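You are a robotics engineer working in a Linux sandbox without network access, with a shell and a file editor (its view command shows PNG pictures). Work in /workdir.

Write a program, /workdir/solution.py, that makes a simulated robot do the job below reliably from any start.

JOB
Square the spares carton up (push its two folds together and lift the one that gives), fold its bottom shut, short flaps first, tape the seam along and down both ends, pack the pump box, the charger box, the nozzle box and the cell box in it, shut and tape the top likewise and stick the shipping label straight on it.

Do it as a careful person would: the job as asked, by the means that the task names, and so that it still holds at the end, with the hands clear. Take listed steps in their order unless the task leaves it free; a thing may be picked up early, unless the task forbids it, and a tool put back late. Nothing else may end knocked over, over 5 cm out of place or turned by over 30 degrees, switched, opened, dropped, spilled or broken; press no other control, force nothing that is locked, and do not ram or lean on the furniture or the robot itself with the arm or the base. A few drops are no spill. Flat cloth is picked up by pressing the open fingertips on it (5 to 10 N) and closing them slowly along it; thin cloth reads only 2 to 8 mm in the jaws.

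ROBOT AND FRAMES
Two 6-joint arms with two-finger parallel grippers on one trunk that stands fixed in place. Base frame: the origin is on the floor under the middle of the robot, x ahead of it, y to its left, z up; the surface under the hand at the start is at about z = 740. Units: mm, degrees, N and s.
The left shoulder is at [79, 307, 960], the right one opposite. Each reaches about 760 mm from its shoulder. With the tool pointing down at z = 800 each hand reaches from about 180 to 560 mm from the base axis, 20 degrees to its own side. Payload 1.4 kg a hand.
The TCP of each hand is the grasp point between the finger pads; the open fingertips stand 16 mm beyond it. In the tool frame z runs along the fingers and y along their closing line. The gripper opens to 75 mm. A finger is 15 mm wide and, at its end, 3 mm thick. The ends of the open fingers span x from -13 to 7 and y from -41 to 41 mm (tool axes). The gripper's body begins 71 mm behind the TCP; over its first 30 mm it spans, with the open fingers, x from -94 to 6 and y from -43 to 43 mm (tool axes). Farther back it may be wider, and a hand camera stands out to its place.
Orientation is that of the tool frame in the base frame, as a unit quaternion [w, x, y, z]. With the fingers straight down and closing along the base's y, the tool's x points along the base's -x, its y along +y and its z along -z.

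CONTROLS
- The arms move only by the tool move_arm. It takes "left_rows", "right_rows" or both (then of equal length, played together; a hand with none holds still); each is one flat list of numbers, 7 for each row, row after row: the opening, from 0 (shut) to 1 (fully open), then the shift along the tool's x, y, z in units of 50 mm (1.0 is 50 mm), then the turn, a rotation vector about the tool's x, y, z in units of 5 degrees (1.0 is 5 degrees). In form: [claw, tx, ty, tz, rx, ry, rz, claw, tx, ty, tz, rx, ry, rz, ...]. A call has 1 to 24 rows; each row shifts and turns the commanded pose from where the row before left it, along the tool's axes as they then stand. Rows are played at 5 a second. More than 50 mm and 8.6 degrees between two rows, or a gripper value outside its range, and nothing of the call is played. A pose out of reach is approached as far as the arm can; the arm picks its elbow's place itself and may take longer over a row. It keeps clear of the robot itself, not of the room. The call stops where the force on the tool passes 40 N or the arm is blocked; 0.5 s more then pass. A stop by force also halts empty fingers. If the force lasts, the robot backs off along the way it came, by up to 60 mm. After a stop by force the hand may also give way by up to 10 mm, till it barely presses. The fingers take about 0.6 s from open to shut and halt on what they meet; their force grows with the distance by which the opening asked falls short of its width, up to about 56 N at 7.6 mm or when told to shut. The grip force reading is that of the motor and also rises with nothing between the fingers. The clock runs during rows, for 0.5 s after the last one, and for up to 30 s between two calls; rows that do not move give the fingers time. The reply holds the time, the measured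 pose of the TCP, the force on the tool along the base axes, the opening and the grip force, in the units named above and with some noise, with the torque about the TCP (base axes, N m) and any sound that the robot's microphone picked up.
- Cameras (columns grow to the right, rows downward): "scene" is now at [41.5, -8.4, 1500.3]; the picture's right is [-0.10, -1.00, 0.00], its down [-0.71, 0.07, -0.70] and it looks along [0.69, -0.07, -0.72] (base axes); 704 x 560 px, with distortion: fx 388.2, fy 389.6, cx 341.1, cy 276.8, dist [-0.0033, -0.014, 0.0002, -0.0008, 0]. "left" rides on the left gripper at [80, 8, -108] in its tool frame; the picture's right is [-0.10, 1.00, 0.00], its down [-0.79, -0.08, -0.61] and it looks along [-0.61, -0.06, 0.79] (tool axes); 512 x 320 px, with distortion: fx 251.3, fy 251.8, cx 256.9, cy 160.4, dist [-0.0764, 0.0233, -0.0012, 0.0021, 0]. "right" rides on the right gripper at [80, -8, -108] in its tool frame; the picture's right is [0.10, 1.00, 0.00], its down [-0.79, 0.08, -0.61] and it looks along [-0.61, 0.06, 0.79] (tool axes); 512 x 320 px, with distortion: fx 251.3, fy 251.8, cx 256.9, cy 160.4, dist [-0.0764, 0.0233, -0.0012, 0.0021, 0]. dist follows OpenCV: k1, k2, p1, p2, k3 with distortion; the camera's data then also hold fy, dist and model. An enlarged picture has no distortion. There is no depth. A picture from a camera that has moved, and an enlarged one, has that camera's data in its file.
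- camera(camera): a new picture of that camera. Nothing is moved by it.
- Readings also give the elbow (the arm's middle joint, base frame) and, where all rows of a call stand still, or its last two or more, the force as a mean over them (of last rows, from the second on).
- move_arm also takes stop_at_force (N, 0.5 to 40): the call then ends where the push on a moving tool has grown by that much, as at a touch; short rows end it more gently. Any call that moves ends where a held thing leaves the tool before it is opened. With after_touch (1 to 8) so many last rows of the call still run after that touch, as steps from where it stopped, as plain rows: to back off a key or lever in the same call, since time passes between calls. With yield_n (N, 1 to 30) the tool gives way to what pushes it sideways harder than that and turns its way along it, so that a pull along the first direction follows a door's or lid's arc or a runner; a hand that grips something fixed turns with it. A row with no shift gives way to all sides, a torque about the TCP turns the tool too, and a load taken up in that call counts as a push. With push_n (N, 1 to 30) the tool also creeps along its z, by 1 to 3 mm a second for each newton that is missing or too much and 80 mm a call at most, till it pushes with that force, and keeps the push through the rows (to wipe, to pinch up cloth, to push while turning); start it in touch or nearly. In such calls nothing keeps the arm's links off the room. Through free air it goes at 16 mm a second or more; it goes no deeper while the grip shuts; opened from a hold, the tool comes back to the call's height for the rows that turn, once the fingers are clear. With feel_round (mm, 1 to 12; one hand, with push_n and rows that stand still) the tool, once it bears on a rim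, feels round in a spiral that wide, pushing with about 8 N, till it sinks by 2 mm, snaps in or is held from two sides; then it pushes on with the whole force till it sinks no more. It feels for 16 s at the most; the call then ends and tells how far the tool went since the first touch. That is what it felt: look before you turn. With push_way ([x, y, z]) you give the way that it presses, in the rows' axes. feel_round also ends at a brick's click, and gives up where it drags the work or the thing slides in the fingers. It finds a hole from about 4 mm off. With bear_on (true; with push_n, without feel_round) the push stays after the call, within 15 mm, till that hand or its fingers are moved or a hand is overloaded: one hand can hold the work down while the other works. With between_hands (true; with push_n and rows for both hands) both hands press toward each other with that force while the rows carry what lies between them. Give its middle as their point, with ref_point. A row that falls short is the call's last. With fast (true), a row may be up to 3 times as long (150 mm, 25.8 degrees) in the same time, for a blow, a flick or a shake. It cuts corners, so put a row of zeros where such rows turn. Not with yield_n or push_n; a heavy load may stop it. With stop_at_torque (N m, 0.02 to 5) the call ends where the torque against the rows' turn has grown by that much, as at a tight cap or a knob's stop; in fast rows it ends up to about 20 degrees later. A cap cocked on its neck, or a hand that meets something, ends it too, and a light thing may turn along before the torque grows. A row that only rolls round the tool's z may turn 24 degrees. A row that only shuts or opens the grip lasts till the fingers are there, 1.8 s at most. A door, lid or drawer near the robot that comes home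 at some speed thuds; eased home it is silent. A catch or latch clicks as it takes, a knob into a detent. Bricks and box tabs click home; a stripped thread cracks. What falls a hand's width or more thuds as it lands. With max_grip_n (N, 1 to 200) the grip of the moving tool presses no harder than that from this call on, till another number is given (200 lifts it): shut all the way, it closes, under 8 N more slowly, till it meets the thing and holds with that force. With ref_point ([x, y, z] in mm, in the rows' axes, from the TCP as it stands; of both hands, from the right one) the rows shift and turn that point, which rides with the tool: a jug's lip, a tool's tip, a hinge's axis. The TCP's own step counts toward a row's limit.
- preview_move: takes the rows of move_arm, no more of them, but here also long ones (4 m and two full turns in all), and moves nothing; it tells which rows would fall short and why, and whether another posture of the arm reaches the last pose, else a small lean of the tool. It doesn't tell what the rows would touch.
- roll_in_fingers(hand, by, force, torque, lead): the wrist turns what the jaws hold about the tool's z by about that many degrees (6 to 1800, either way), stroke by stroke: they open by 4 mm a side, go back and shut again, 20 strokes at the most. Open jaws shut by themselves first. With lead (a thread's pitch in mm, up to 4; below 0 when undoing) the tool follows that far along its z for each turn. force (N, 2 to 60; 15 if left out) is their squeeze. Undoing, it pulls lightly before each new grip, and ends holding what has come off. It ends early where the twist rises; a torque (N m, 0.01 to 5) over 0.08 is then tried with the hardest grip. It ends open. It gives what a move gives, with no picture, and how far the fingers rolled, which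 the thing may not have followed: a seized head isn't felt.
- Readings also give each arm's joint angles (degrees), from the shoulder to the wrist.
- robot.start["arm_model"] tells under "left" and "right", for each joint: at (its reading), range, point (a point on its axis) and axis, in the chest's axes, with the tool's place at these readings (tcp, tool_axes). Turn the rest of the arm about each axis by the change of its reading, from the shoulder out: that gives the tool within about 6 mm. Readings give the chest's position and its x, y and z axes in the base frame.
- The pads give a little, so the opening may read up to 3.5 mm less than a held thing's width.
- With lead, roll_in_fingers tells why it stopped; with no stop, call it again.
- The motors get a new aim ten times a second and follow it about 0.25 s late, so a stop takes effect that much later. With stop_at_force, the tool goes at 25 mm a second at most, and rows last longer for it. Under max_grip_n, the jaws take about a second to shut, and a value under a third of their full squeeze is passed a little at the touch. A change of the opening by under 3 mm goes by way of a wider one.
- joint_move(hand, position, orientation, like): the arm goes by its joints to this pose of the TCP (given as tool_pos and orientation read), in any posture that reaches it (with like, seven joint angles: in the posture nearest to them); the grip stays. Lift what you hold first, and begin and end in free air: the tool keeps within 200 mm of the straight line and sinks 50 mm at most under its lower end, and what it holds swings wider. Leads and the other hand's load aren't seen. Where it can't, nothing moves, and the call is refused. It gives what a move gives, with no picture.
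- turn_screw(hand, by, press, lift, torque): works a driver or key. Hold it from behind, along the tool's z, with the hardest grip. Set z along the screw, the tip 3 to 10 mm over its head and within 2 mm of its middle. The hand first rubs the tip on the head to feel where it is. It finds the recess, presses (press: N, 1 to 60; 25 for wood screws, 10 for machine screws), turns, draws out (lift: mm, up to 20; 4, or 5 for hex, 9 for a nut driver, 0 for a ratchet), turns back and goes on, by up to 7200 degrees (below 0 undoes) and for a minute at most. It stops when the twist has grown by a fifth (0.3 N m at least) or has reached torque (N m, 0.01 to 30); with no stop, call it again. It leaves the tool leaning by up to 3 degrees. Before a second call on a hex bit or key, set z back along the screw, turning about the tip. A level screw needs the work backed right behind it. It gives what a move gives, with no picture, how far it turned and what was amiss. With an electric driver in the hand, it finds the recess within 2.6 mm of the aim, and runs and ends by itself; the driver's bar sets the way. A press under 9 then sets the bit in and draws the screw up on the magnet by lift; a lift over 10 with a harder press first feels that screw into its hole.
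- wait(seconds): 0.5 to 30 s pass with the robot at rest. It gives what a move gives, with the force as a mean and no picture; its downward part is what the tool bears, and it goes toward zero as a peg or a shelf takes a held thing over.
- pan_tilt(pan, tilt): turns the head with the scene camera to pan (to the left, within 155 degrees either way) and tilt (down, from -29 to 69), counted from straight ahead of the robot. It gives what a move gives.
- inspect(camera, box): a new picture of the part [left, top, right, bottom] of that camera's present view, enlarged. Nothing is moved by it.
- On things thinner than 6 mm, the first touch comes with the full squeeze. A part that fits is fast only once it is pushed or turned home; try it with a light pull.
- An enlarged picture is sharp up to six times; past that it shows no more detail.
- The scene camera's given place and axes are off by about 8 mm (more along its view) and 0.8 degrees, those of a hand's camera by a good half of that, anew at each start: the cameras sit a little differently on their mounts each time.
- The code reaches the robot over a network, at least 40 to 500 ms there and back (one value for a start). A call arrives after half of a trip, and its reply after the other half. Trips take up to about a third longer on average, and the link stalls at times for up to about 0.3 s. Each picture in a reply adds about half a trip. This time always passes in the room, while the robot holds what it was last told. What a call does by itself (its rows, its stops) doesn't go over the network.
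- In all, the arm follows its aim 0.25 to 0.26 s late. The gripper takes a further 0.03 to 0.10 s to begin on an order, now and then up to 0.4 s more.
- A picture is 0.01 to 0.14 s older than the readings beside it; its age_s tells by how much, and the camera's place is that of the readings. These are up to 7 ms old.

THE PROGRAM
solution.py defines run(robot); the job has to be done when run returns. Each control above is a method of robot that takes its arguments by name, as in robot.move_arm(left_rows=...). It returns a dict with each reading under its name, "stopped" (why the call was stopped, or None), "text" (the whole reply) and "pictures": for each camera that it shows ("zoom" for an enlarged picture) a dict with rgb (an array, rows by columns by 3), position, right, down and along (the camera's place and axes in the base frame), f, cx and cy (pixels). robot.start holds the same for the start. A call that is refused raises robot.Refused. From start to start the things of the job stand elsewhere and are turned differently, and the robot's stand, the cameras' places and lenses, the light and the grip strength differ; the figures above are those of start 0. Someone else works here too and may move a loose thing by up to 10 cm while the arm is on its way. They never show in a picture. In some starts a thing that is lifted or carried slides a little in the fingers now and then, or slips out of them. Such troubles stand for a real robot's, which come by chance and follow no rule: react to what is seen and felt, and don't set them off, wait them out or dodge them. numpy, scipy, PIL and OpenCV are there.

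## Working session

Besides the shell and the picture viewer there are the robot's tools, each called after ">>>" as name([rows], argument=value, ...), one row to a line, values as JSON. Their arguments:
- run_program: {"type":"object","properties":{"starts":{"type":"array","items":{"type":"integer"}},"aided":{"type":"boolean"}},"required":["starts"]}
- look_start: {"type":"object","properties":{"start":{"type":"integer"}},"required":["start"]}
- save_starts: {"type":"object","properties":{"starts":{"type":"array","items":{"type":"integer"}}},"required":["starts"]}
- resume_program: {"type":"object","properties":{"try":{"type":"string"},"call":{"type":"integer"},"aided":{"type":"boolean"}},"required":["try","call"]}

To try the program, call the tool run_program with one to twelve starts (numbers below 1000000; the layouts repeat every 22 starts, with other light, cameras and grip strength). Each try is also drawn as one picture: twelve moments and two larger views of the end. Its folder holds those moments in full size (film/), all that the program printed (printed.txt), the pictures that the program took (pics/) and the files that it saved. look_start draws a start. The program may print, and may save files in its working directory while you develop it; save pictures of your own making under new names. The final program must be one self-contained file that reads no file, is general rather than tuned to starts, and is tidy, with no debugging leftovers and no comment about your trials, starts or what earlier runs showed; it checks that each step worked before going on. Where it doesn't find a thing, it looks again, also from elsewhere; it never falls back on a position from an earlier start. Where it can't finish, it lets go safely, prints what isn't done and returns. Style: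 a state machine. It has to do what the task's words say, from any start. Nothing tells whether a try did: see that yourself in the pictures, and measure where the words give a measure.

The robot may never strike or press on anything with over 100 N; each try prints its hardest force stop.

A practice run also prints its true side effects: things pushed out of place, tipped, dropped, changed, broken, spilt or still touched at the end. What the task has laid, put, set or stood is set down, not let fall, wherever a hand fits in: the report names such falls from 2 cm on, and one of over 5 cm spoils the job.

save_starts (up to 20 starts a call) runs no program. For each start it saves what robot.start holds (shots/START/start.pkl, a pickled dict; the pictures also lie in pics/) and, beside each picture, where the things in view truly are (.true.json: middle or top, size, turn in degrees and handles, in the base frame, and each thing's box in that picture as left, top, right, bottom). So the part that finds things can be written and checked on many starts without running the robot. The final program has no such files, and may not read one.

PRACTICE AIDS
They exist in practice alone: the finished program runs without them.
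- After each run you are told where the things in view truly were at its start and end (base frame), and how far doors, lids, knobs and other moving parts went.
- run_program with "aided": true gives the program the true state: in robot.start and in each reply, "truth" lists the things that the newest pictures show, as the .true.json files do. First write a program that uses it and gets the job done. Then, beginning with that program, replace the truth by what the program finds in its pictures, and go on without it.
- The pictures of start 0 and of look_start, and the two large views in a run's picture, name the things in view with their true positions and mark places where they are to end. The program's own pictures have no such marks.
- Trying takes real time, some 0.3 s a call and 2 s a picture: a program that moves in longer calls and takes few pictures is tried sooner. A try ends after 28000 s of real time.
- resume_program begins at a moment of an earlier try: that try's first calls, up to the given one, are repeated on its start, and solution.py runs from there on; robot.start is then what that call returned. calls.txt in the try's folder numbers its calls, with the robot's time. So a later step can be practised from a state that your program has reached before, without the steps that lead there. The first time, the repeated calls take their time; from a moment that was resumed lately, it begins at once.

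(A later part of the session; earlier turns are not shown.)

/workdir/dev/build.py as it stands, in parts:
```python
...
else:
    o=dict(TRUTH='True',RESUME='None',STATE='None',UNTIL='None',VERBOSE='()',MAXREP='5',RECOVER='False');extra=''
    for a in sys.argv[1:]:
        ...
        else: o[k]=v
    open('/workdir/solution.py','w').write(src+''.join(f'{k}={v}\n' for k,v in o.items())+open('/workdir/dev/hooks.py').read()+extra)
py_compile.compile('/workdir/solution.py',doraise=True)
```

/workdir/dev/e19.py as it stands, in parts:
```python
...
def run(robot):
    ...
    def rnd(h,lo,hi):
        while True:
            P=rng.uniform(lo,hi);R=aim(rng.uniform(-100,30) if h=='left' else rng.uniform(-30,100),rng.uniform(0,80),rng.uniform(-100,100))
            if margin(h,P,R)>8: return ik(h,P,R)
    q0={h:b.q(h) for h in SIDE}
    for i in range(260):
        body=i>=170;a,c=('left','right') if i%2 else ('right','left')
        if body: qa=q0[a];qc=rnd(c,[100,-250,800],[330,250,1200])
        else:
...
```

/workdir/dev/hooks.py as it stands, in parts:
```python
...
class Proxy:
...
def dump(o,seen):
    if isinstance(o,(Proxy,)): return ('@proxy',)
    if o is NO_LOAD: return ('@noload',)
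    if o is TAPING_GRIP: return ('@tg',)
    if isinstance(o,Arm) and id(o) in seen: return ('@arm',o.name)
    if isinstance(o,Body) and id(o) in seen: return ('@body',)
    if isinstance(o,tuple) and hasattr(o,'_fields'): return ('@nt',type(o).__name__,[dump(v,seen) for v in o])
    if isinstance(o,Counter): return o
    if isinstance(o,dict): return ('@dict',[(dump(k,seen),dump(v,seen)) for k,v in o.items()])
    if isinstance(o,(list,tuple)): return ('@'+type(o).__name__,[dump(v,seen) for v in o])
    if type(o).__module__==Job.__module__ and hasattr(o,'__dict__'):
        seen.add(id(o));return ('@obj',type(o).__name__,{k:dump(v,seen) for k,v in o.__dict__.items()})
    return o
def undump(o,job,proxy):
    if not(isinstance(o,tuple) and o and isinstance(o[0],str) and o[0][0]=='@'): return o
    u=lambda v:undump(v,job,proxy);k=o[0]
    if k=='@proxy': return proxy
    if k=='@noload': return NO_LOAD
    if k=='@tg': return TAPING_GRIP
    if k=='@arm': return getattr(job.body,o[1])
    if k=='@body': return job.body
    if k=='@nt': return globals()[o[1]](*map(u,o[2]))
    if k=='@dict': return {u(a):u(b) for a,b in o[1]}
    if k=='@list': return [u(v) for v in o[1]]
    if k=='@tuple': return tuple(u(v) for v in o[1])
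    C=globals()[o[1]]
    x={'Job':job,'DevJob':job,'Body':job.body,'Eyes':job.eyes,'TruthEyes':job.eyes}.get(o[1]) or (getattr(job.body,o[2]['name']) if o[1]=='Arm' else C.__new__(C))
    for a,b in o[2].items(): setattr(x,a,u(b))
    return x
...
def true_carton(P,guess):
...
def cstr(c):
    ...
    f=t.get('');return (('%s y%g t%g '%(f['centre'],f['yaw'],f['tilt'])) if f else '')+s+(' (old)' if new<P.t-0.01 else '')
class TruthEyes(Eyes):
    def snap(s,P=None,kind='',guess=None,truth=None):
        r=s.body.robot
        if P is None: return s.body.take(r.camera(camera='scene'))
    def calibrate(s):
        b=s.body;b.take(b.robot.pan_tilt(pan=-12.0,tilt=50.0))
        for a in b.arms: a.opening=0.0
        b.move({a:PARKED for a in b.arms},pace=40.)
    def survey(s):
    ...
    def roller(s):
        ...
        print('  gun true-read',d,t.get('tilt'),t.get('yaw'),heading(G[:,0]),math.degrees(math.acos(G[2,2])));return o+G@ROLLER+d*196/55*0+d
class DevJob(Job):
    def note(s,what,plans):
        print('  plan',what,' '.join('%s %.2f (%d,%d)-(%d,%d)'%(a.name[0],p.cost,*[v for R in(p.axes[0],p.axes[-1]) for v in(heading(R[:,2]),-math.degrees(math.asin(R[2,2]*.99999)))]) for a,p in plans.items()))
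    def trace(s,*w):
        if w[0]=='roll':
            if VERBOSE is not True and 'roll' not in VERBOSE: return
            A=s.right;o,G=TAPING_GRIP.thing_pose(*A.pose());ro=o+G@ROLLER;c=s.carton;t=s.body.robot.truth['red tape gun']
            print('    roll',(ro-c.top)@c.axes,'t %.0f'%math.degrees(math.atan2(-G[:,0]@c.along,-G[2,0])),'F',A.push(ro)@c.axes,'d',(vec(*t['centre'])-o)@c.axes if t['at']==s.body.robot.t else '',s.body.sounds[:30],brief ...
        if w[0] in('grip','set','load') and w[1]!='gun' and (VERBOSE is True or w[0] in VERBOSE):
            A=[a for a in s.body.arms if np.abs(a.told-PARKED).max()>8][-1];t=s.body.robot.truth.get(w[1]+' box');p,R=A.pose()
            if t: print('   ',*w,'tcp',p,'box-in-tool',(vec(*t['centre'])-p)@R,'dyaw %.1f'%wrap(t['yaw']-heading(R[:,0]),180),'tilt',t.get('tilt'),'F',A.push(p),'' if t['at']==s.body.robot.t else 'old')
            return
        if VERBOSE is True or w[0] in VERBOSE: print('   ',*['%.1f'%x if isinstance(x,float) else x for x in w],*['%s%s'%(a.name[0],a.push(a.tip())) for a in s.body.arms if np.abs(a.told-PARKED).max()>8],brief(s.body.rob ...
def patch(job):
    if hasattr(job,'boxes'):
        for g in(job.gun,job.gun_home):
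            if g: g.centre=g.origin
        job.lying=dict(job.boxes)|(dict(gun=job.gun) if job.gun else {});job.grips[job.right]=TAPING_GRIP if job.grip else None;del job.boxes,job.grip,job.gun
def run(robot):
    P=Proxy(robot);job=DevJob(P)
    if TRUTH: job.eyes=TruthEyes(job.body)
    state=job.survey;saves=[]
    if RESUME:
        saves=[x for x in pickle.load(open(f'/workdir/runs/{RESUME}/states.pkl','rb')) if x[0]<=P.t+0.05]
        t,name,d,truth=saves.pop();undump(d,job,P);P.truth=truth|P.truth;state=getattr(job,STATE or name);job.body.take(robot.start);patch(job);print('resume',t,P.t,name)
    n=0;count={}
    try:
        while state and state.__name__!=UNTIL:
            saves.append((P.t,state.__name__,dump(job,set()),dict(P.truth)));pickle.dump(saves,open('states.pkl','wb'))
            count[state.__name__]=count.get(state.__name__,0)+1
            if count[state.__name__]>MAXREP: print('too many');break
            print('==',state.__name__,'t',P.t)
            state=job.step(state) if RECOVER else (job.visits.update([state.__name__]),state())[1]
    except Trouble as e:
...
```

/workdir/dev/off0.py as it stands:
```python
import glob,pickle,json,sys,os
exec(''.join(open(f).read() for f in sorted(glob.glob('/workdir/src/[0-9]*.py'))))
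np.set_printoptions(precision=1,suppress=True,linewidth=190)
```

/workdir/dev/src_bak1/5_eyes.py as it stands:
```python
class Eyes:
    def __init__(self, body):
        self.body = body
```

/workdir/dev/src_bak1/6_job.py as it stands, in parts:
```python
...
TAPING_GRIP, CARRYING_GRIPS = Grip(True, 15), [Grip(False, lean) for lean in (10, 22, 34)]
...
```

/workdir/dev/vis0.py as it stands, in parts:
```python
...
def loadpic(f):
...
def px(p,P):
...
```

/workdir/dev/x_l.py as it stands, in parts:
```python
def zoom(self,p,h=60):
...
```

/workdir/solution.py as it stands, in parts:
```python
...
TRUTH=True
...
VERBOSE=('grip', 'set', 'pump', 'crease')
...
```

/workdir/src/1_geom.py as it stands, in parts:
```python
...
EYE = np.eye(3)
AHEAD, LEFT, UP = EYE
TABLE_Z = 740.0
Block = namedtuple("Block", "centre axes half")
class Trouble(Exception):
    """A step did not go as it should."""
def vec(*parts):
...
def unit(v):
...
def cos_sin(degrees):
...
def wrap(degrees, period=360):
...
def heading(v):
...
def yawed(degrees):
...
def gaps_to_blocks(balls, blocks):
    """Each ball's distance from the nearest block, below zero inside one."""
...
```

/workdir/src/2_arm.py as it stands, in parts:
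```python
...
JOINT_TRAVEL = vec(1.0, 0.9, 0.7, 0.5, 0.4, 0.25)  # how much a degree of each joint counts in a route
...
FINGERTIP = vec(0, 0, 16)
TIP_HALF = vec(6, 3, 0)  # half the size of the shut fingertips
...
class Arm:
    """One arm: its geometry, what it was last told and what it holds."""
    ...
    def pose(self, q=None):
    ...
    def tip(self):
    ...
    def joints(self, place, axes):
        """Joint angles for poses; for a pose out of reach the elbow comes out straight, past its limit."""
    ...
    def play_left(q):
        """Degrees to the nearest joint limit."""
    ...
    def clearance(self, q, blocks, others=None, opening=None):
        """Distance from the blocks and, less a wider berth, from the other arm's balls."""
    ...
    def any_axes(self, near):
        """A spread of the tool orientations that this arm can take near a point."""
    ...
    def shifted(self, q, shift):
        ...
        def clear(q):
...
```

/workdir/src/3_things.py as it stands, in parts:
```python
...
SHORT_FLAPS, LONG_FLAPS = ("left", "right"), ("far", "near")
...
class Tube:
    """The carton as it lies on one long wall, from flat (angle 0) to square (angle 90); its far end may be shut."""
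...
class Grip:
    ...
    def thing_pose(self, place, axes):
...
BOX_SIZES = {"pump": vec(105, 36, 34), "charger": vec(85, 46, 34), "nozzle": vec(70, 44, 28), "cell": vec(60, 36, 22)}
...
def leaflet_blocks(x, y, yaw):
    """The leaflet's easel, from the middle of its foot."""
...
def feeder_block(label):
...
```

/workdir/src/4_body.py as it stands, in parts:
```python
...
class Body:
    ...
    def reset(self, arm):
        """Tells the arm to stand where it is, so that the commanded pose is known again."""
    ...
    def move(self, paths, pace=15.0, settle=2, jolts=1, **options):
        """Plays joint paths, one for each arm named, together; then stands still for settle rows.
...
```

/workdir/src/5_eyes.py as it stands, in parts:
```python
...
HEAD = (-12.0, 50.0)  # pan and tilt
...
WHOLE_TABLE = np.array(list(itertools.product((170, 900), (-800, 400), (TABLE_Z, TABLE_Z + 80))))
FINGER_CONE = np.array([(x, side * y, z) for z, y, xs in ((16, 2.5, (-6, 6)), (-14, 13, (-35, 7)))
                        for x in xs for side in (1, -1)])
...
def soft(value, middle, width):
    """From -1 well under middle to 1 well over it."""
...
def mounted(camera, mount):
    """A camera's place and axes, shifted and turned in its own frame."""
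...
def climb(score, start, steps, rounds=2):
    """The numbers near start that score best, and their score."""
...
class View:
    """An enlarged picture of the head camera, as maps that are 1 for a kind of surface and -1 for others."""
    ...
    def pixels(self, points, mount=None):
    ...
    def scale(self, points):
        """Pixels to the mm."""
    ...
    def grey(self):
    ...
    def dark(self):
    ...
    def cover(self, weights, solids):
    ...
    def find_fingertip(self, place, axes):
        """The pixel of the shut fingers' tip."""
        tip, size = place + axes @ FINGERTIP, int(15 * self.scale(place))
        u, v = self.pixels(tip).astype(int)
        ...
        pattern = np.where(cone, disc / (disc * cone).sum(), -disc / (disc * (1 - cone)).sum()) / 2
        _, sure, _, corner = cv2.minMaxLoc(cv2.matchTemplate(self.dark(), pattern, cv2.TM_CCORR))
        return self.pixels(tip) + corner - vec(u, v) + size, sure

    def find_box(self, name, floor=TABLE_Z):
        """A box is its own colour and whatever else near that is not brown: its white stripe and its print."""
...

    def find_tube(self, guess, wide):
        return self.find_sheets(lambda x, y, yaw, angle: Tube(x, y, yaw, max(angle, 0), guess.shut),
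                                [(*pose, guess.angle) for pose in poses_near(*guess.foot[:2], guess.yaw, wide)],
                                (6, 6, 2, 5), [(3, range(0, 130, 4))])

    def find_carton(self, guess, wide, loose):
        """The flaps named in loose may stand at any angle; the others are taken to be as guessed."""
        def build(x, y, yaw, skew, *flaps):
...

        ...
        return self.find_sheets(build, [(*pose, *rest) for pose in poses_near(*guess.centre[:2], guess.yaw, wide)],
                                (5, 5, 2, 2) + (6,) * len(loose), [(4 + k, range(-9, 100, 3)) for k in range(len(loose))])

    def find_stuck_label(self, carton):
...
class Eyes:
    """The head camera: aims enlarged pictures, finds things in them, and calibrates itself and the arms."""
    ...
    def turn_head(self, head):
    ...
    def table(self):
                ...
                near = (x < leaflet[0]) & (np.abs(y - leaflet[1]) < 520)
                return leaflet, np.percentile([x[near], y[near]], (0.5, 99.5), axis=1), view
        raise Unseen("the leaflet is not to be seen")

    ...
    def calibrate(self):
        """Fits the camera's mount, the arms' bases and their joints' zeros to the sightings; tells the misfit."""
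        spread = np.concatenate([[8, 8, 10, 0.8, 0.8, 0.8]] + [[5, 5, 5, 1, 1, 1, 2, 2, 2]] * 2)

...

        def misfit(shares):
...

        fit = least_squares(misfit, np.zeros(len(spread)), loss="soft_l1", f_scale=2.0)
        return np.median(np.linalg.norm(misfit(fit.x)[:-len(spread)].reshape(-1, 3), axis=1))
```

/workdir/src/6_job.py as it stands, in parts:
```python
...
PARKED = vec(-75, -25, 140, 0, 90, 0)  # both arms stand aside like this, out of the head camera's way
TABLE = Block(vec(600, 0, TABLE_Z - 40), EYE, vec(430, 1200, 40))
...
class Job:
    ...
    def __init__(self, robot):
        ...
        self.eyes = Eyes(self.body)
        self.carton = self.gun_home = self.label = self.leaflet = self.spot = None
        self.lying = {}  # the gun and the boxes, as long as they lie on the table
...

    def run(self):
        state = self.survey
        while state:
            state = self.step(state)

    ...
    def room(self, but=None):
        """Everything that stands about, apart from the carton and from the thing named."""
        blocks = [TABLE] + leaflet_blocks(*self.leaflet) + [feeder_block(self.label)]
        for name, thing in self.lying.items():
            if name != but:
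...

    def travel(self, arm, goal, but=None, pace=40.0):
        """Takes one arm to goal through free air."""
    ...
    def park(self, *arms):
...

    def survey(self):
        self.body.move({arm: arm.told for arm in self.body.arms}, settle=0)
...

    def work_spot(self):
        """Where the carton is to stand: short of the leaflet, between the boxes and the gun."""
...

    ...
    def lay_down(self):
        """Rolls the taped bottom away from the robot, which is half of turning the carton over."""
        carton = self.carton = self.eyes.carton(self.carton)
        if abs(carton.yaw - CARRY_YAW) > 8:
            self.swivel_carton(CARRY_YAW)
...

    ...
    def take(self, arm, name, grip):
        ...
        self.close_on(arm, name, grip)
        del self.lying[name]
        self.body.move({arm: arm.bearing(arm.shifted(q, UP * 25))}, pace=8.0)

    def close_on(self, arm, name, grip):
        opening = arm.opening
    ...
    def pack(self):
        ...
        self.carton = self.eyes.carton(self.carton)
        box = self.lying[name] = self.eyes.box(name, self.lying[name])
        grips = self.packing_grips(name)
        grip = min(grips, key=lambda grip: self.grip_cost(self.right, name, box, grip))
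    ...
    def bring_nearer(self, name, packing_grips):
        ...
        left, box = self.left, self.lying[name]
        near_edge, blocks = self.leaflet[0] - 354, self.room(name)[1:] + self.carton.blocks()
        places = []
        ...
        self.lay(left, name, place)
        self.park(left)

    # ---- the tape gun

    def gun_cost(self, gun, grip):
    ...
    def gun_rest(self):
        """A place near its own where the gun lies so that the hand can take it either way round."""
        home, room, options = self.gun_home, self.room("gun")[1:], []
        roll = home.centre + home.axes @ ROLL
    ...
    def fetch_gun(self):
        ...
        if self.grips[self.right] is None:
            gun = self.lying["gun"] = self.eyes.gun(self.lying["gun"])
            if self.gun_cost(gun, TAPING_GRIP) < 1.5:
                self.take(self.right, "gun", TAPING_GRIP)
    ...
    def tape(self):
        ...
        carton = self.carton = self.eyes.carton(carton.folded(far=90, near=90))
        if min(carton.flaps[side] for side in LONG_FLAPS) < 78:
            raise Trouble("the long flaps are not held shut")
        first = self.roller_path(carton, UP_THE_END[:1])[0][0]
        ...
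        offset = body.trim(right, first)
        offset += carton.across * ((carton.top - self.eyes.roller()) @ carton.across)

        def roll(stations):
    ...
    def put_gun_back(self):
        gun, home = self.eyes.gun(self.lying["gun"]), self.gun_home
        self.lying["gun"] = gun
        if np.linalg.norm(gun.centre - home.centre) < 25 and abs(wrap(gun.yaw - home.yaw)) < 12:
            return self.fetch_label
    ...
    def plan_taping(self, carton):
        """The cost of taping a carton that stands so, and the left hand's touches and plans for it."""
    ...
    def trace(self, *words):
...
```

```bash
cd /workdir; cp -r src dev/src_bak2; python3 - <<'E'
import re
p='/workdir/src/6_job.py';s=open(p).read()
a=s.index('    def survey(self):');b=s.index('    def work_spot(self):')
s=s[:a]+'''    def start(self):
        """Parks the hands, shut, where they hide nothing."""
        self.body.move({arm: arm.told for arm in self.body.arms}, settle=0)
        for arm in self.body.arms:
            self.body.reset(arm)
            arm.opening = 0.0
        self.body.move(dict.fromkeys(self.body.arms, PARKED), pace=40.0)
        return self.survey

    def survey(self):
        """Finds everything on the table, once roughly and once more after the calibration."""
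        self.leaflet, self.table = self.eyes.table()
        self.label = self.eyes.label(self.label)
        self.carton = self.eyes.tube(self.carton)
        for name in ("gun", *BOX_SIZES):
            self.look_at(name)
        if not self.eyes.sightings:
            return self.calibrate
        self.spot = self.work_spot()
        return self.square

    def look_at(self, name):
        """Finds the gun or a box where it lies now."""
        if name == "gun":
            self.lying[name] = self.eyes.gun(self.lying.get(name))
        else:
            others = [self.carton] + [self.lying[key] for key in self.lying if key == "gun"]
            self.lying[name] = self.eyes.box(name, self.lying.get(name), others)
        return self.lying[name]

    def calibrate(self):
        """Shows each hand's fingertips to the camera in many postures, in the air and on the table."""
        chance, (near, far) = np.random.default_rng(self.visits["calibrate"]), self.table
        for arm in self.body.arms:
            low, high = vec(300, -220 + 200 * arm.side, 890), vec(600, 240 + 120 * arm.side, 1000)
            self.show(arm, self.postures_in_sight(arm, chance.uniform(low, high, (3000, 3)), 50), 9, False)
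            self.park(arm)
        self.eyes.calibrate()
        self.survey()
        things = self.room()[1:] + self.carton.blocks()
        spots = np.column_stack([chance.uniform(near + 25, far - 25, (12000, 2)), np.full((12000, 2), (TABLE_Z, 0))])
        spots = spots[gaps_to_blocks(spots, things) > 25, :3]
        for arm in self.body.arms:
            self.show(arm, self.postures_in_sight(arm, spots, 22, 55), 3, True)
            self.park(arm)
        if self.eyes.calibrate() > 3:
            raise Trouble("the camera and the arms do not agree")
        return self.survey

    def postures_in_sight(self, arm, tips, berth, steepest=0):
        """Roomy postures with the fingertips at some of these points, where the camera sees them from the side."""
        axes = arm.any_axes(arm.base + AHEAD)
        axes = axes[-axes[:, 2, 2] >= cos_sin(steepest)[1]]
        swing = np.degrees(np.arctan2(*(tips - arm.base).T[1::-1]))
        axes = yawed(swing) @ axes[np.random.default_rng(0).integers(len(axes), size=len(tips))]
        q, sight = arm.joints(tips - axes @ FINGERTIP, axes), unit(self.eyes.wide.place - tips)
        able = (arm.play_left(q) > 8) & (np.abs((sight * axes[..., 2]).sum(1)) < 0.72)
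        q, tips, sight = q[able], tips[able], sight[able]
        balls, need = arm.balls(q, 0.0)
        apart = np.linalg.norm(np.cross(balls[..., :3] - tips[:, None], sight[:, None]), axis=-1) - balls[..., 3]
        blocks = self.room()[1:] + self.carton.blocks() + [TABLE._replace(centre=TABLE.centre - UP * 2)]
        return q[(apart[:, need > 0.6].min(1) > 24) & (arm.clearance(q, blocks, opening=0.0) > berth)]

    def show(self, arm, postures, count, on_table):
        """Gathers count sightings of the fingertips, in postures as unlike each other as may be."""
        picks = [0][:len(postures)]
        while len(picks) < min(2 * count, len(postures)):
            picks.append(cdist(postures * JOINT_TRAVEL, postures[picks] * JOINT_TRAVEL).min(1).argmax())
        first, spare, seen = list(postures[picks[:count]]), list(postures[picks[count:]]), 0
        while seen < count and first + spare:
            q = first.pop(cdist([arm.read], first).argmin()) if first else spare.pop(0)
            self.travel(arm, arm.shifted(q, UP * 40 * on_table))
            if on_table:
                seen += self.sink(arm, q) and self.eyes.sight(arm, True)
                self.body.move({arm: arm.shifted(q, UP * 40)})
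            else:
                seen += self.eyes.sight(arm)
        if seen < count / 2:
            raise Trouble(f"the {arm.name} fingertips are not to be seen")

    def sink(self, arm, q):
        """Lowers the fingertips from above q until they sink no further; tells whether that happened."""
        height = math.inf
        for depth in range(0, 31, 7):
            self.body.move({arm: arm.shifted(q, -UP * depth)}, pace=6.0)
            if height - arm.tip()[2] < 2:
                return True
            height = arm.tip()[2]
        return False

'''+s[b:]
s=s.replace("self.carton = self.gun_home = self.label = self.leaflet = self.spot = None","self.carton = self.gun_home = self.label = self.leaflet = self.table = self.spot = None")
s=s.replace("        state = self.survey\n","        state = self.start\n")
s=s.replace('''        blocks = [TABLE] + leaflet_blocks(*self.leaflet) + [feeder_block(self.label)]
''','''        beside = Block(vec(500, self.table[1, 1] + 325, TABLE_Z), EYE, vec(330, 300, 50))  # whatever lies next to the table
        blocks = [TABLE, beside] + leaflet_blocks(*self.leaflet) + [feeder_block(self.label)]
''')
s=s.replace('''        box = self.lying[name] = self.eyes.box(name, self.lying[name])
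''','''        box = self.look_at(name)
''')
s=s.replace('''            gun = self.lying["gun"] = self.eyes.gun(self.lying["gun"])
            if self.gun_cost(gun, TAPING_GRIP) < 1.5:''','''            if self.gun_cost(self.look_at("gun"), TAPING_GRIP) < 1.5:''')
s=s.replace('''        gun, home = self.eyes.gun(self.lying["gun"]), self.gun_home
        self.lying["gun"] = gun
''','''        gun, home = self.look_at("gun"), self.gun_home
''')
s=s.replace('''home, room, options = self.gun_home, self.room("gun")[1:], []''','''home, room, options = self.gun_home or self.lying["gun"], self.room("gun")[1:], []''')
s=s.replace('''        del self.lying[name]
''','''        del self.lying[name]
        if name == "gun":
            self.gun_home = self.gun_home or thing
''')
s=s.replace("near_edge, blocks = self.leaflet[0] - 354,","near_edge, blocks = self.table[0, 0],")
s=s.replace('''        offset += carton.across * ((carton.top - self.eyes.roller()) @ carton.across)
''','''        self.trace("gun")
''')
s=s.replace('''        carton = self.carton = self.eyes.carton(self.carton)
        if min(carton.flaps[side] for side in SHORT_FLAPS) < 45:''','''        carton = self.carton = self.eyes.carton(self.carton, SHORT_FLAPS)
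        if min(carton.flaps[side] for side in SHORT_FLAPS) < 45:''')
s=s.replace('''        carton = self.carton = self.eyes.carton(self.carton)
        springy = [(arm, side) for arm, side in zip(self.body.arms, SHORT_FLAPS) if carton.flaps[side] < 87]''','''        carton = self.carton = self.eyes.carton(self.carton, SHORT_FLAPS)
        springy = [(arm, side) for arm, side in zip(self.body.arms, SHORT_FLAPS) if carton.flaps[side] < 82]''')
s=s.replace('''        carton = self.carton = self.eyes.carton(self.carton)
        if self.plan_taping(carton)[0] > 2:''','''        carton = self.carton = self.eyes.carton(self.carton, LONG_FLAPS)
        if self.plan_taping(carton)[0] > 2:''')
s=s.replace('''        self.park(left)
        carton = self.carton = self.eyes.carton(self.carton)
''','''        self.park(left)
        carton = self.carton = self.eyes.carton(self.carton, LONG_FLAPS)
''')
s=s.replace('''        if min(carton.flaps[side] for side in LONG_FLAPS) < 78:
''','''        if left.tip()[2] > carton.top[2] + 14:
''')
open(p,'w').write(s)
p='/workdir/src/5_eyes.py';s=open(p).read()
s=s.replace('''    def find_tube(self, guess, wide):
''','''    def find_tube(self, guess, wide):
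        guess = guess or Tube(*WHOLE_TABLE.mean(0)[:2], 0, 0)
''')
s=s.replace('''        """The flaps named in loose may stand at any angle; the others are taken to be as guessed."""''','''        """The flaps named in loose are measured, from any angle once folded; the others are taken as guessed."""''')
s=s.replace('''                                (5, 5, 2, 2) + (6,) * len(loose), [(4 + k, range(-9, 100, 3)) for k in range(len(loose))])''','''                                (5, 5, 2, 2) + (6,) * len(loose),
                                [(k, range(-9, 100, 3)) for k, side in enumerate(loose, 4) if guess.flaps[side] > 25])''')
s=s.replace("return leaflet, np.percentile([x[near], y[near]], (0.5, 99.5), axis=1), view","return leaflet, np.percentile([x[near], y[near]], (0.5, 99.5), axis=1)")
open(p,'w').write(s)

p='/workdir/dev/hooks.py';s=open(p).read()
a=s.index('class TruthEyes');b=s.index('class DevJob')
s=s[:a]+'''def cs(c): return np.r_[c.foot[:2],c.yaw,c.angle] if isinstance(c,Tube) else np.r_[c.centre[:2],c.yaw,list(c.flaps.values())]
class DevEyes(Eyes):
    def tr(s,n):
        P=s.body.robot;t=P.truth.get(n);return t if t and t['at']>=P.t-0.01 else None
    def err(s,n,c,yaw,dy=0,per=180):
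        t=s.tr(n);return '%s(%.0f %.0f %.0f%s)'%(n[:3],*(c[:2]-vec(*t['centre'][:2])),wrap(yaw-t['yaw']-dy,per),' TILT%g'%t['tilt'] if t.get('tilt') else '') if t else '%s[%.0f %.0f %.0f]'%(n[:3],*c[:2],yaw)
    def view(s,*a,**k):
        v=Eyes.view(s,*a,**k);s.dev_view=v;return v
    def table(s):
        r=Eyes.table(s);print('  table',vec(*r[0]),r[1].ravel(),end=' ');return r
    def label(s,g): l=Eyes.label(s,g);print(s.err('shipping label',l.centre,heading(l.axes[:,0]),90,360),end=' ');return l
    def stuck_label(s,c):
        l=Eyes.stuck_label(s,c);print('  label',(l.centre-c.top)@c.axes,'%.1f'%wrap(heading(l.axes[:,0])-c.yaw-90,180),s.err('shipping label',l.centre,heading(l.axes[:,0]),90));return l
    def gun(s,g): r=Eyes.gun(s,g);print(s.err('red tape gun',r.centre,r.yaw,0,360),end=' ');return r
    def box(s,n,g,but=()): r=Eyes.box(s,n,g,but);print(s.err(n+' box',r.centre,heading(r.axes[:,0])),end='\\n' if n=='cell' else ' ');return r
    def packed_box(s,n,g,c):
        r=Eyes.packed_box(s,n,g,c);print('  packed',r and s.err(n+' box',r.centre,heading(r.axes[:,0])));return r
    def told(s,g,c):
        try: e='err %s'%(cs(c)-cs(true_carton(s.body.robot,g or c))).round().astype(int)
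        except Exception: e=''
        print('  see',cstr(c),e,end='\\n' if g else ' ')
        if LOOKS: pickle.dump((dump(g,set()),dump(c,set()),dict(s.body.robot.truth),s.mount,s.tone,s.body.robot.last['pictures']['zoom'],s.dev_view.clear.astype(np.uint8)),open('see_%06.1f.pkl'%s.body.robot.t,'wb'))
        return c
    def carton(s,g,loose=()): return s.told(g,Eyes.carton(s,g,loose))
    def tube(s,g): return s.told(g,Eyes.tube(s,g))
    def sight(s,arm,on_table=False):
        ok=Eyes.sight(s,arm,on_table);print(('T' if on_table else '+') if ok else '-',end='');return ok
    def calibrate(s):
        m=Eyes.calibrate(s);print(' cal %.1f'%m,s.mount,*['%s %s'%(a.base-Arm(a.name).base,a.offsets) for a in s.body.arms]);return m
'''+s[b:]
s=s.replace("    if isinstance(o,(Proxy,)): return ('@proxy',)\n","    if isinstance(o,(Proxy,)): return ('@proxy',)\n    if isinstance(o,View): return None\n")
s=s.replace("'TruthEyes':job.eyes","'DevEyes':job.eyes")
s=s.replace("    if TRUTH: job.eyes=TruthEyes(job.body)\n    state=job.survey;","    job.eyes=DevEyes(job.body)\n    state=job.start;")
a=s.index('def patch(job)');b=s.index('def run(robot)')
s=s[:a]+'''def patch(job):
    job.eyes.head=job.eyes.last=None;job.eyes.turn_head(HEAD)
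'''+s[b:]
s=s.replace('''        if w[0]=='roll':
''','''        if w[0]=='gun':
            s.body.take(s.body.robot.camera(camera='scene'));A=s.right;o,G=TAPING_GRIP.thing_pose(*A.pose());t=s.eyes.tr('red tape gun')
            if t: print('  gun true-model',(vec(*t['centre'])-o)@s.carton.axes,{k:v for k,v in t.items() if k in('tilt','yaw','handles')},'model',heading(G[:,0]),math.degrees(math.acos(G[2,2])))
            return
        if w[0]=='roll':
''')
s=s.replace("print('==',state.__name__,'t',P.t)","print('==',state.__name__,int(P.t),end=' ' if VERBOSE==() else '\\n')")
open(p,'w').write(s)
p='/workdir/dev/build.py';s=open(p).read()
s=s.replace("TRUTH='True',","LOOKS='True',")
open(p,'w').write(s)
E
python3 dev/build.py UNTIL=square
```

```text
(no output)
```

>>> run_program(starts=[18], aided=true)

```text
start 18: the program ran to its end; ended at 181 s after 122 calls; force stops 0; side effects: none; picture: runs/063_start18/film.png
truly, at the start (base frame, mm): spares carton middle [425.0, -50.0, 742.0], turned -90.0 degrees; pump box middle [311.0, 191.0, 757.0], turned 59.0 degrees; spares carton inside top [380.0, -50.0, 828.0], turned -90.0 degrees; charger box middle [534.0, 256.0, 757.0], turned 55.0 degrees; nozzle box middle [419.0, 256.0, 754.0], turned 120.0 degrees; cell box middle [472.0, 149.0, 751.0], turned -112.0 degrees; shipping label middle [665.0, 160.0, 815.0], turned -90.0 degrees; spares carton front bottom flap middle [331.0, -50.0, 742.0], turned to 0.0 degrees (shut 90.0, open 0.0); spares carton left bottom flap middle [335.0, -15.0, 749.0], turned to 0.0 degrees (shut 90.0, open 0.0); spares carton back bottom flap middle [331.0, -220.0, 752.0], turned to 0.0 degrees (shut 90.0, open 0.0); spares carton left wall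 middle [425.0, -15.0, 749.0], turned to 2.0 degrees (shut 90.0, open 0.0); spares carton back wall middle [425.0, -220.0, 752.0], turned to 178.0 degrees (shut 90.0, open 0.0); spares carton front top flap middle [519.0, -50.0, 742.0], turned to 0.0 degrees (shut 90.0, open 0.0); spares carton left top flap middle [515.0, -15.0, 749.0], turned to 0.0 degrees (shut 90.0, open 0.0); spares carton back top flap middle [519.0, -220.0, 752.0], turned to 0.0 degrees (shut 90.0, open 0.0); folded teal t-shirt middle [307.0, 496.0, 769.0], turned -89.0 degrees
truly, at the end (base frame, mm): spares carton middle [425.0, -50.0, 742.0], turned -90.0 degrees; pump box middle [311.0, 191.0, 757.0], turned 59.0 degrees; spares carton inside top [380.0, -50.0, 828.0], turned -90.0 degrees; charger box middle [534.0, 256.0, 757.0], turned 55.0 degrees; nozzle box middle [419.0, 256.0, 754.0], turned 120.0 degrees; cell box middle [472.0, 149.0, 751.0], turned -112.0 degrees; shipping label middle [665.0, 160.0, 815.0], turned -90.0 degrees; folded teal t-shirt middle [307.0, 496.0, 769.0], turned -89.0 degrees; folded teal t-shirt middle [315.0, 487.0, 749.0], turned -91.0 degrees
truly, parts that move: spares carton front bottom flap turns from 90 (shut) to 0 (open) degrees: 0 at the start, 0 to 0 on the way, 0 at the end; spares carton left bottom flap turns from 90 (shut) to 0 (open) degrees: 0 at the start, 0 to 0 on the way, 0 at the end; spares carton back bottom flap turns from 90 (shut) to 0 (open) degrees: 0 at the start, 0 to 0 on the way, 0 at the end; spares carton left wall turns from 90 (shut) to 0 (open) degrees: 2 at the start, 2 to 2 on the way, 2 at the end; spares carton back wall turns from 90 (shut) to 0 (open) degrees: 178 at the start, 178 to 178 on the way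, 178 at the end; spares carton front top flap turns from 90 (shut) to 0 (open) degrees: 0 at the start, 0 to 0 on the way, 0 at the end; spares carton left top flap turns from 90 (shut) to 0 (open) degrees: 0 at the start, 0 to 0 on the way, 0 at the end; spares carton back top flap turns from 90 (shut) to 0 (open) degrees: 0 at the start, 0 to 0 on the way, 0 at the end
== start 0 == survey 6   table [ 583.7 -136.6    0.9] [ 239.1 -596.6  581.1  319.5] shi(-14 -4 0)   see tube [417.  -53.4] yaw 0.6 ang 0.5 err [-8 -3  1 -1] red[492 -457 12] pum(-11 -5 1) cha(-8 -6 0) noz(-12 -5 -0) cel(-11 -5 0)
== calibrate 20 ++++++++++++++++++ cal 2.4 [ -4.9 -18.6  -2.8  -0.9   0.6   0.4] [-3.   2.3  4. ] [-0.3  1.  -1.1  1.2 -1.6  0.9] [ -0.6  -3.6 -10.7] [ 0.2 -3.1 -0.5  1.3  1.5 -1.2]
  table [ 588.4 -143.6    0.1] [ 242.6 -605.7  585.9  321. ] shi(-5 -8 -1)   see tube [421.8 -56.9] yaw -0.0 ang 1.1 err [-3 -7  0 -1]
red[494 -466 12] pum(-3 -4 0) cha(-4 -7 0) noz(-3 -5 -1) cel(-3 -6 -0)
TTTTTT cal 2.0 [  0.7 -20.3   5.   -1.5   0.1   0.5] [-4.5  2.1  2.1] [-0.   0.9 -0.6  0.1 -1.7 -0.4] [-0.3 -0.9  0.6] [-0.2  0.1  0.3  0.8  1.8 -0.9]
== survey 176   table [ 579.5 -139.2   -0.1] [ 239.2 -593.5  577.   320.8] shi(-13 -8 -1)   see tube [417.5 -53. ] yaw 0.0 ang 0.0 err [-7 -3  0 -2]
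red[536 -422 45] pum(-7 -4 0) cha(-11 -7 -0) noz(-8 -5 -1) cel(-9 -6 -0)
```

```bash
cd /workdir; ls runs/063_start18/pics | grep png | tr '\n' ' '; cat > dev/t37.py <<'E'
exec(open('/workdir/dev/vis0.py').read())
exec(open('/workdir/dev/hooks.py').read())
class Dummy:
    def __init__(s): s.start={n+'_joint angles':[0]*7 for n in('left','right')}|{n+'_grip_width':0 for n in('left','right')};s.Refused=Exception
def load(run,k=-1):
    run=glob.glob('/workdir/runs/'+run+'*')[0];P=Proxy(Dummy());job=DevJob(P);job.eyes=DevEyes(job.body)
    S=pickle.load(open(run+'/states.pkl','rb'));t,name,d,truth=S[k];undump(d,job,P);P.truth=truth;return run,job
def zooms(run): return [loadpic(f)|dict(file=f) for f in sorted(glob.glob(run+'/pics/*zoom.png'))]
if __name__=='__main__':
    run,job=load(sys.argv[1]);Z=[z for z in zooms(run)];out=[];E=job.eyes
    for arm,q,given,ray,on in E.sightings:
        p,R=Arm(arm.name).pose(q);tip=p+R@FINGERTIP
        z=min((z for z in Z if z['f']>1500),key=lambda z:np.linalg.norm(px(z,tip)-(352,280)))
        v=View(z,E.mount,E.tone);pix=ray*v.focal+v.centre;im=z['rgb'].copy();p,R=arm.pose(q)
        cv2.polylines(im,[cv2.convexHull((v.pixels(p+FINGER_CONE@R.T)*16).astype(np.int32))],True,(255,255,0),1,cv2.LINE_AA,4)
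        cv2.circle(im,pix.astype(int).tolist(),2,(255,0,0),-1);u,w=pix.astype(int);out.append(cv2.getRectSubPix(im,(170,170),(int(u),int(w))))
        print(arm.name[0],on*1,q.round(),tip.round(),((v.pixels(p+R@FINGERTIP)-pix)/v.scale(p)),'%.1f'%v.scale(p))
    out+=[out[0]*0]*(-len(out)%6);cv2.imwrite('/tmp/m.png',np.vstack([np.hstack(out[i:i+6]) for i in range(0,len(out),6)])[...,::-1])
E
python3 dev/t37.py 063
```

```text
000_left.png 000_right.png 000_scene.png 008_scene.png 009_zoom.png 010_zoom.png 011_zoom.png 012_zoom.png 013_zoom.png 014_zoom.png 015_zoom.png 016_zoom.png 017_zoom.png 018_zoom.png 019_zoom.png 020_zoom.png 024_scene.png 025_zoom.png 026_zoom.png 027_zoom.png 030_scene.png 031_zoom.png 032_zoom.png 033_zoom.png 034_zoom.png 036_zoom.png 039_zoom.png 041_zoom.png 044_zoom.png 047_zoom.png 049_zoom.png 052_zoom.png 054_zoom.png 057_zoom.png 061_zoom.png 064_zoom.png 066_zoom.png 069_zoom.png 071_zoom.png 074_zoom.png 076_zoom.png 079_zoom.png 081_zoom.png 085_zoom.png 086_zoom.png 087_zoom.png 088_zoom.png 089_zoom.png 090_zoom.png 091_zoom.png 092_zoom.png 098_zoom.png 104_zoom.png 110_zoom.png 118_zoom.png 124_zoom.png 130_zoom.png 135_zoom.png 136_zoom.png 137_zoom.png 138_zoom.png 139_zoom.png 140_zoom.png 141_zoom.png 142_zoom.png 143_zoom.png l 0 [-46. -48. 166.  -0.  48.  55.] [321. 354. 969.] [ 1.2 -0.3] 3.4
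l 0 [ 42. -16. 135.   2.  83.  46.] [316.  -1. 997.] [1.  1.4] 3.6
l 0 [-16.  17. 103.  54.  53.   6.] [398. 279. 923.] [0.7 0.9] 3.3
l 0 [ 8. 68. 39. 70. 12. -8.] [513.  60. 929.] [-2.7 -2.7] 2.8
l 0 [ 52.  52.  71.  74. 168. -10.] [444. 103. 953.] [88.7  1.1] 3.1
l 0 [ 50.   7. 163. -80. 160. -70.] [365. 222. 978.] [-70.3   0.9] 3.5
l 0 [  20.    4.  164.  -58.   22. -102.] [310.  45. 943.] [ 0.1 -1.8] 3.5
l 0 [-35.  13. 156. -79.  10.  50.] [379. 298. 959.] [-2.6 -0. ] 3.5
l 0 [  8.  40. 124. -75.  67.  90.] [578. 117. 942.] [ 1.8 -2.9] 2.7
r 0 [-57.   4. 138.  33.  22.  47.] [ 330. -383.  955.] [-12.8  -1.8] 3.1
r 0 [-17.  26.  72.  57.  62.  18.] [ 513. -336. 1000.] [0.8 1.3] 2.8
r 0 [32. 76. 36. 75. 16. 50.] [377. 112. 898.] [-7.6  7. ] 3.1
r 0 [ 21.  59.  81. -50.  18.  10.] [528.  71. 900.] [31.3 22.5] 2.7
r 0 [-26.  14. 152. -75.  28.  90.] [ 430. -278.  994.] [ 2.2 -0.1] 3.1
r 0 [ 41. -36. 156. -11.  99.  69.] [ 315.  -63. 1000.] [-0.1 -0.4] 3.5
r 0 [ -2. -66. 166.  14.  52. -77.] [ 314. -231.  980.] [-0.1 -0.9] 3.4
r 0 [ 69.  21. 138. -70. 115. -90.] [338. 107. 999.] [-0.3 -0.9] 3.5
r 0 [ 69.  50.  73.  71. 168.  26.] [361.   5. 932.] [ 0.6 -0.8] 3.3
l 1 [ 34.  43. 104.  49.  61. -63.] [277.  88. 744.] [ 1.  -0.1] 2.8
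l 1 [ 13.  53.  80.  57.  70. -75.] [441. 190. 742.] [-0.2 -0.9] 2.5
l 1 [ 31.  71.  49.  79.  81. -32.] [395.  96. 745.] [-2.2  2.3] 2.6
r 1 [-46.  34. 126.  30.  68.  88.] [ 321. -415.  744.] [-0.4 -0.5] 2.5
r 1 [-43.  74.  37.  78.  53. -39.] [ 452. -548.  776.] [1.3 0.1] 2.3
r 1 [ 48.  72.  45.  70.  55. -58.] [313.  95. 746.] [-1.6 -0.1] 2.7
```

View /tmp/m.png

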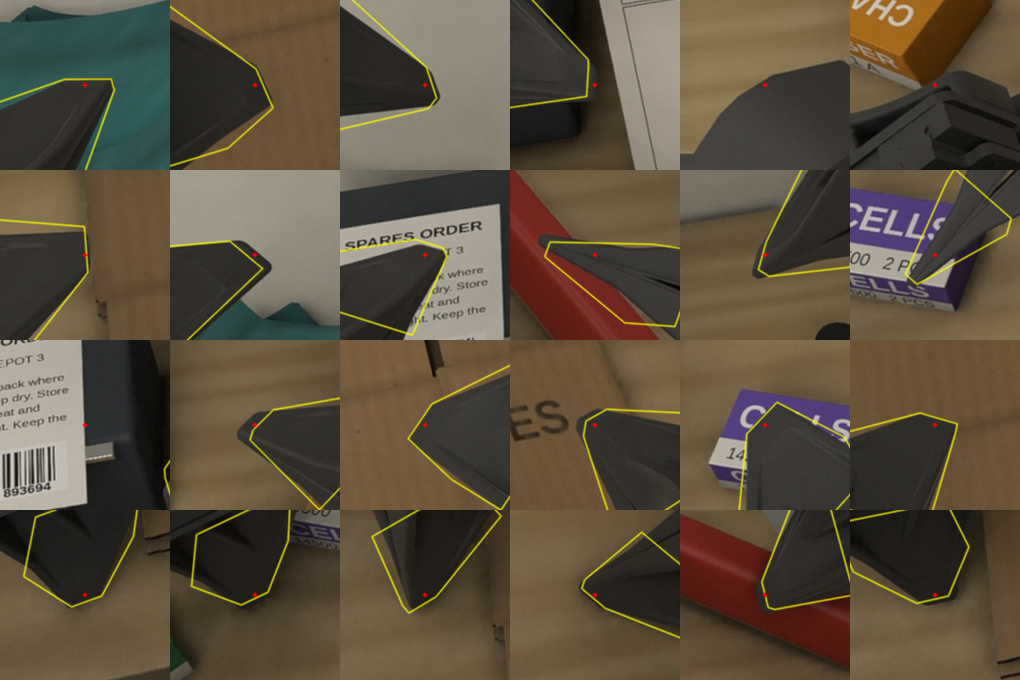

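View /workdir/runs/063_start18/pics/135_zoom.png

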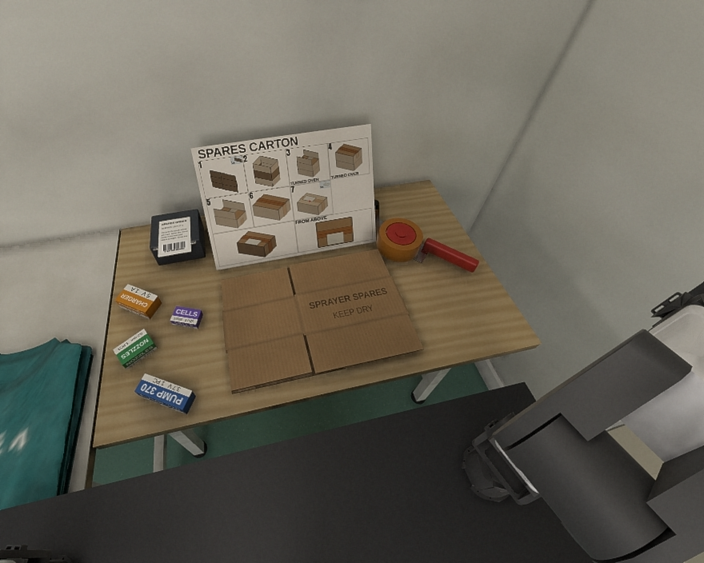

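```bash
cd /workdir/runs/063_start18/pics; python3 ../../../dev/mont.py 3 420 009_zoom.png 013_zoom.png 085_zoom.png 088_zoom.png 124_zoom.png 138_zoom.png
```

```text
(no output)
```

View /tmp/m.png

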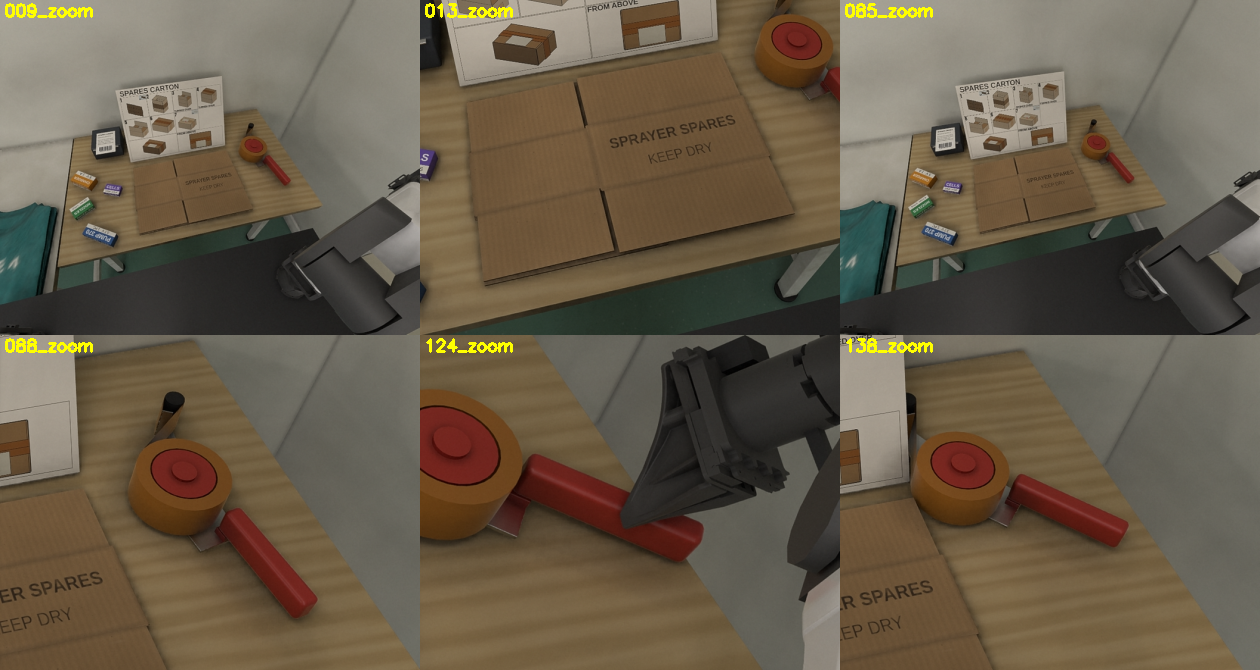

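```bash
cd /workdir; cat > dev/t38.py <<'E'
exec(open('/workdir/dev/t37.py').read().split("if __name__")[0])
run,job=load('063');Z=zooms(run);E=job.eyes;D=[]
for k,(arm,q,given,ray,on) in enumerate(E.sightings):
    p,R=Arm(arm.name).pose(q);tip=p+R@FINGERTIP
    z=min((z for z in Z if z['f']>1500),key=lambda z:np.linalg.norm(px(z,tip)-(352,280)))
    v=View(z,E.mount,E.tone)
    if k not in(3,4,5,12): D.append((v,v.dark()*np.float32(1),*arm.pose(q)))
    u,w=v.pixels(arm.pose(q)[0]+arm.pose(q)[1]@vec(-5,0,4)).astype(int);print('%.2f'%v.light[w,u],'%.2f'%np.hypot(v.red,v.blue)[w,u],end=' | ')
def cone(c): return np.array([(x,s*y,z) for z,y,xs in((16,c[0],(c[1],c[2])),(13,c[3],(c[4],c[5])),(-14,c[6],(c[7],c[8]))) for x in xs for s in(1,-1)])
def sc(d,c,sh):
    v,dk,p,R=d;o=v.axes[:,:2]@sh
    if not hasattr(v,'w'): v.w=dk*cv2.circle(np.zeros(dk.shape,np.float32),v.pixels(p+R@FINGERTIP).astype(int).tolist(),int(25*v.scale(p)),1,-1)
    return v.cover(v.w,[p+o+cone(c)@R.T])/v.scale(p)**2
c=vec(2.5,-5,5,3.5,-9,6,13,-35,7);S=[np.zeros(2)]*len(D)
for it in range(4):
    S=[climb(lambda *s:sc(d,c,vec(*s)),s,(2,2))[0] for d,s in zip(D,S)]
    c,b=climb(lambda *c:sum(sc(d,vec(*c),s) for d,s in zip(D,S)),c,[1.5]*9);print(c,b)
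print(np.array(S).T)
E
python3 dev/t38.py
```

```text
-0.65 0.05 | -0.88 0.08 | -0.87 0.10 | -0.52 0.04 | -0.65 0.07 | -0.33 0.01 | -0.60 0.05 | -0.71 0.05 | -0.59 0.05 | -0.55 0.03 | -0.59 0.07 | -0.49 0.03 | -0.64 0.03 | -0.69 0.05 | -0.51 0.03 | -0.71 0.07 | -0.52 0.05 | -0.74 0.05 | -1.05 0.04 | -1.13 0.11 | -1.14 0.13 | -1.02 0.11 | -0.77 0.05 | -1.17 0.12 | [  3.6  -4.5   6.2   3.5  -8.4   5.7   8.2 -34.1   6.7] 9834.437614316646
[  3.6  -4.4   6.2   3.1  -8.5   5.7   7.7 -33.3   6.5] 9989.09006731197
[  3.3  -4.3   6.2   3.   -8.2   5.5   7.7 -33.1   6.5] 10037.651523120752
[  3.1  -4.3   6.2   2.8  -8.    5.2   7.6 -33.    6.5] 10082.212406228873
[[-1.7 -0.9 -1.4 -0.8  2.9 -1.7  5.7 -0.6  5.6 -2.2  0.4 -0.7  0.1 -1.  -0.6  0.7  2.   0.4 -1.2  1.9]
 [ 1.2 -1.4 -1.4  2.2 -0.5  2.6 -0.6 -1.2 -4.5  0.1 -0.3  0.5  0.5  0.2 -0.2  0.9 -2.3  0.3 -0.3 -0.2]]
```

```bash
cd /workdir; python3 - <<'E'
p='/workdir/src/5_eyes.py';s=open(p).read()
s=s.replace("((16, 2.5, (-6, 6)), (-14, 13, (-35, 7)))","((16, 2.8, (-4.7, 6)), (-14, 7.7, (-33, 6.5)))")
s=s.replace("int(15 * self.scale(place))","int(20 * self.scale(place))")
s=s.replace("cv2.matchTemplate(self.dark(), pattern, cv2.TM_CCORR))","cv2.matchTemplate(finger, pattern, cv2.TM_CCORR))")
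s=s.replace('''        _, sure, _, corner = cv2.minMaxLoc''','''        finger = np.minimum(self.grey(), soft(-self.light, 0.2, 0.15))
        _, sure, _, corner = cv2.minMaxLoc''')
s=s.replace('''        fit = least_squares(misfit, np.zeros(len(spread)), loss="soft_l1", f_scale=2.0)
        return np.median(np.linalg.norm(misfit(fit.x)[:-len(spread)].reshape(-1, 3), axis=1))
''','''        while True:
            fit = least_squares(misfit, np.zeros(len(spread)), loss="soft_l1", f_scale=2.0)
            misses = np.linalg.norm(misfit(fit.x)[:-len(spread)].reshape(-1, 3), axis=1)
            if misses.max() < 4:
                return len(misses)
            del self.sightings[misses.argmax()]
''')
s=s.replace("to the sightings; tells the misfit.","to the sightings; tells how many agree.")
open(p,'w').write(s)
E
cat > dev/t39.py <<'E'
exec(open('/workdir/dev/t37.py').read().split("if __name__")[0])
run,job=load(sys.argv[1]);Z=zooms(run);E=job.eyes;old=E.sightings;E.sightings=[];T=job.body.robot.truth
for k,(arm,q,given,ray,on) in enumerate(old):
    p,R=Arm(arm.name).pose(q);tip=p+R@FINGERTIP
    z=min((z for z in Z if z['f']>1500),key=lambda z:np.linalg.norm(px(z,tip)-(352,280)))
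    v=View(z,np.zeros(6),E.tone);pix,sure=v.find_fingertip(p,R);print('%.2f'%sure,end=' ')
    if sure>.7: E.sightings.append((arm,q,given,(pix-v.centre)/v.focal,on))
E.calibrate()
for arm,q,given,ray,on in E.sightings:
    p,R=arm.pose(q);tip=p+R@FINGERTIP;c,A=mounted(given,E.mount);l=(tip-c)@A;print(l[:2]-ray*l[2],'%.1f'%(tip[2]-np.abs(R[2])@TIP_HALF-740) if on else '',end=' ')
print()
for n in BOX_SIZES:
    c=vec(*T[n+' box']['centre']);z=min((z for z in Z if z['f']>1300),key=lambda z:np.linalg.norm(px(z,c)-(352,280)));b,u=View(z,E.mount,E.tone).find_box(n);print(n,b.centre-c)
E
python3 dev/t39.py 063
```

```text
0.95 0.98 0.96 0.87 0.68 0.98 0.96 0.98 0.85 0.95 0.92 0.91 0.76 0.96 0.98 0.97 0.97 0.98 0.98 0.93 0.83 0.94 0.95 0.94  cal 21.0 [  2.4 -19.    1.7  -1.1  -0.1   0.5] [-4.8  3.5  2.2] [ 0.2  0.4 -0.  -1.1 -1.   0.3] [ 0.7 -1.5  1. ] [-0.5  0.4 -0.1  1.   1.  -0.4]
[ 1.  -1.2]  [0.1 0.2]  [1.8 1.3]  [-1.2  0.2]  [-1.   0.3]  [-0.1 -0.9]  [-2.2  0.8]  [ 0.7 -3.5]  [-2.9 -1. ]  [0.7 1.9]  [-2.9  1.2]  [3.2 0.9]  [-1.1 -0.9]  [ 0.3 -0.5]  [-0.2 -1.1]  [3.3 0.1]  [1.1 0.1] 0.4 [ 0.4 -1.2] -1.4 [-0.8  2.7] 0.5 [ 0.2 -0.6] -0.4 [-0.1  0.5] 0.4 
pump [-4.7 -2.3  0. ]
charger [-6.9 -4.5  0. ]
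nozzle [-5.4 -3.   0. ]
cell [-6.  -4.1  0. ]
```

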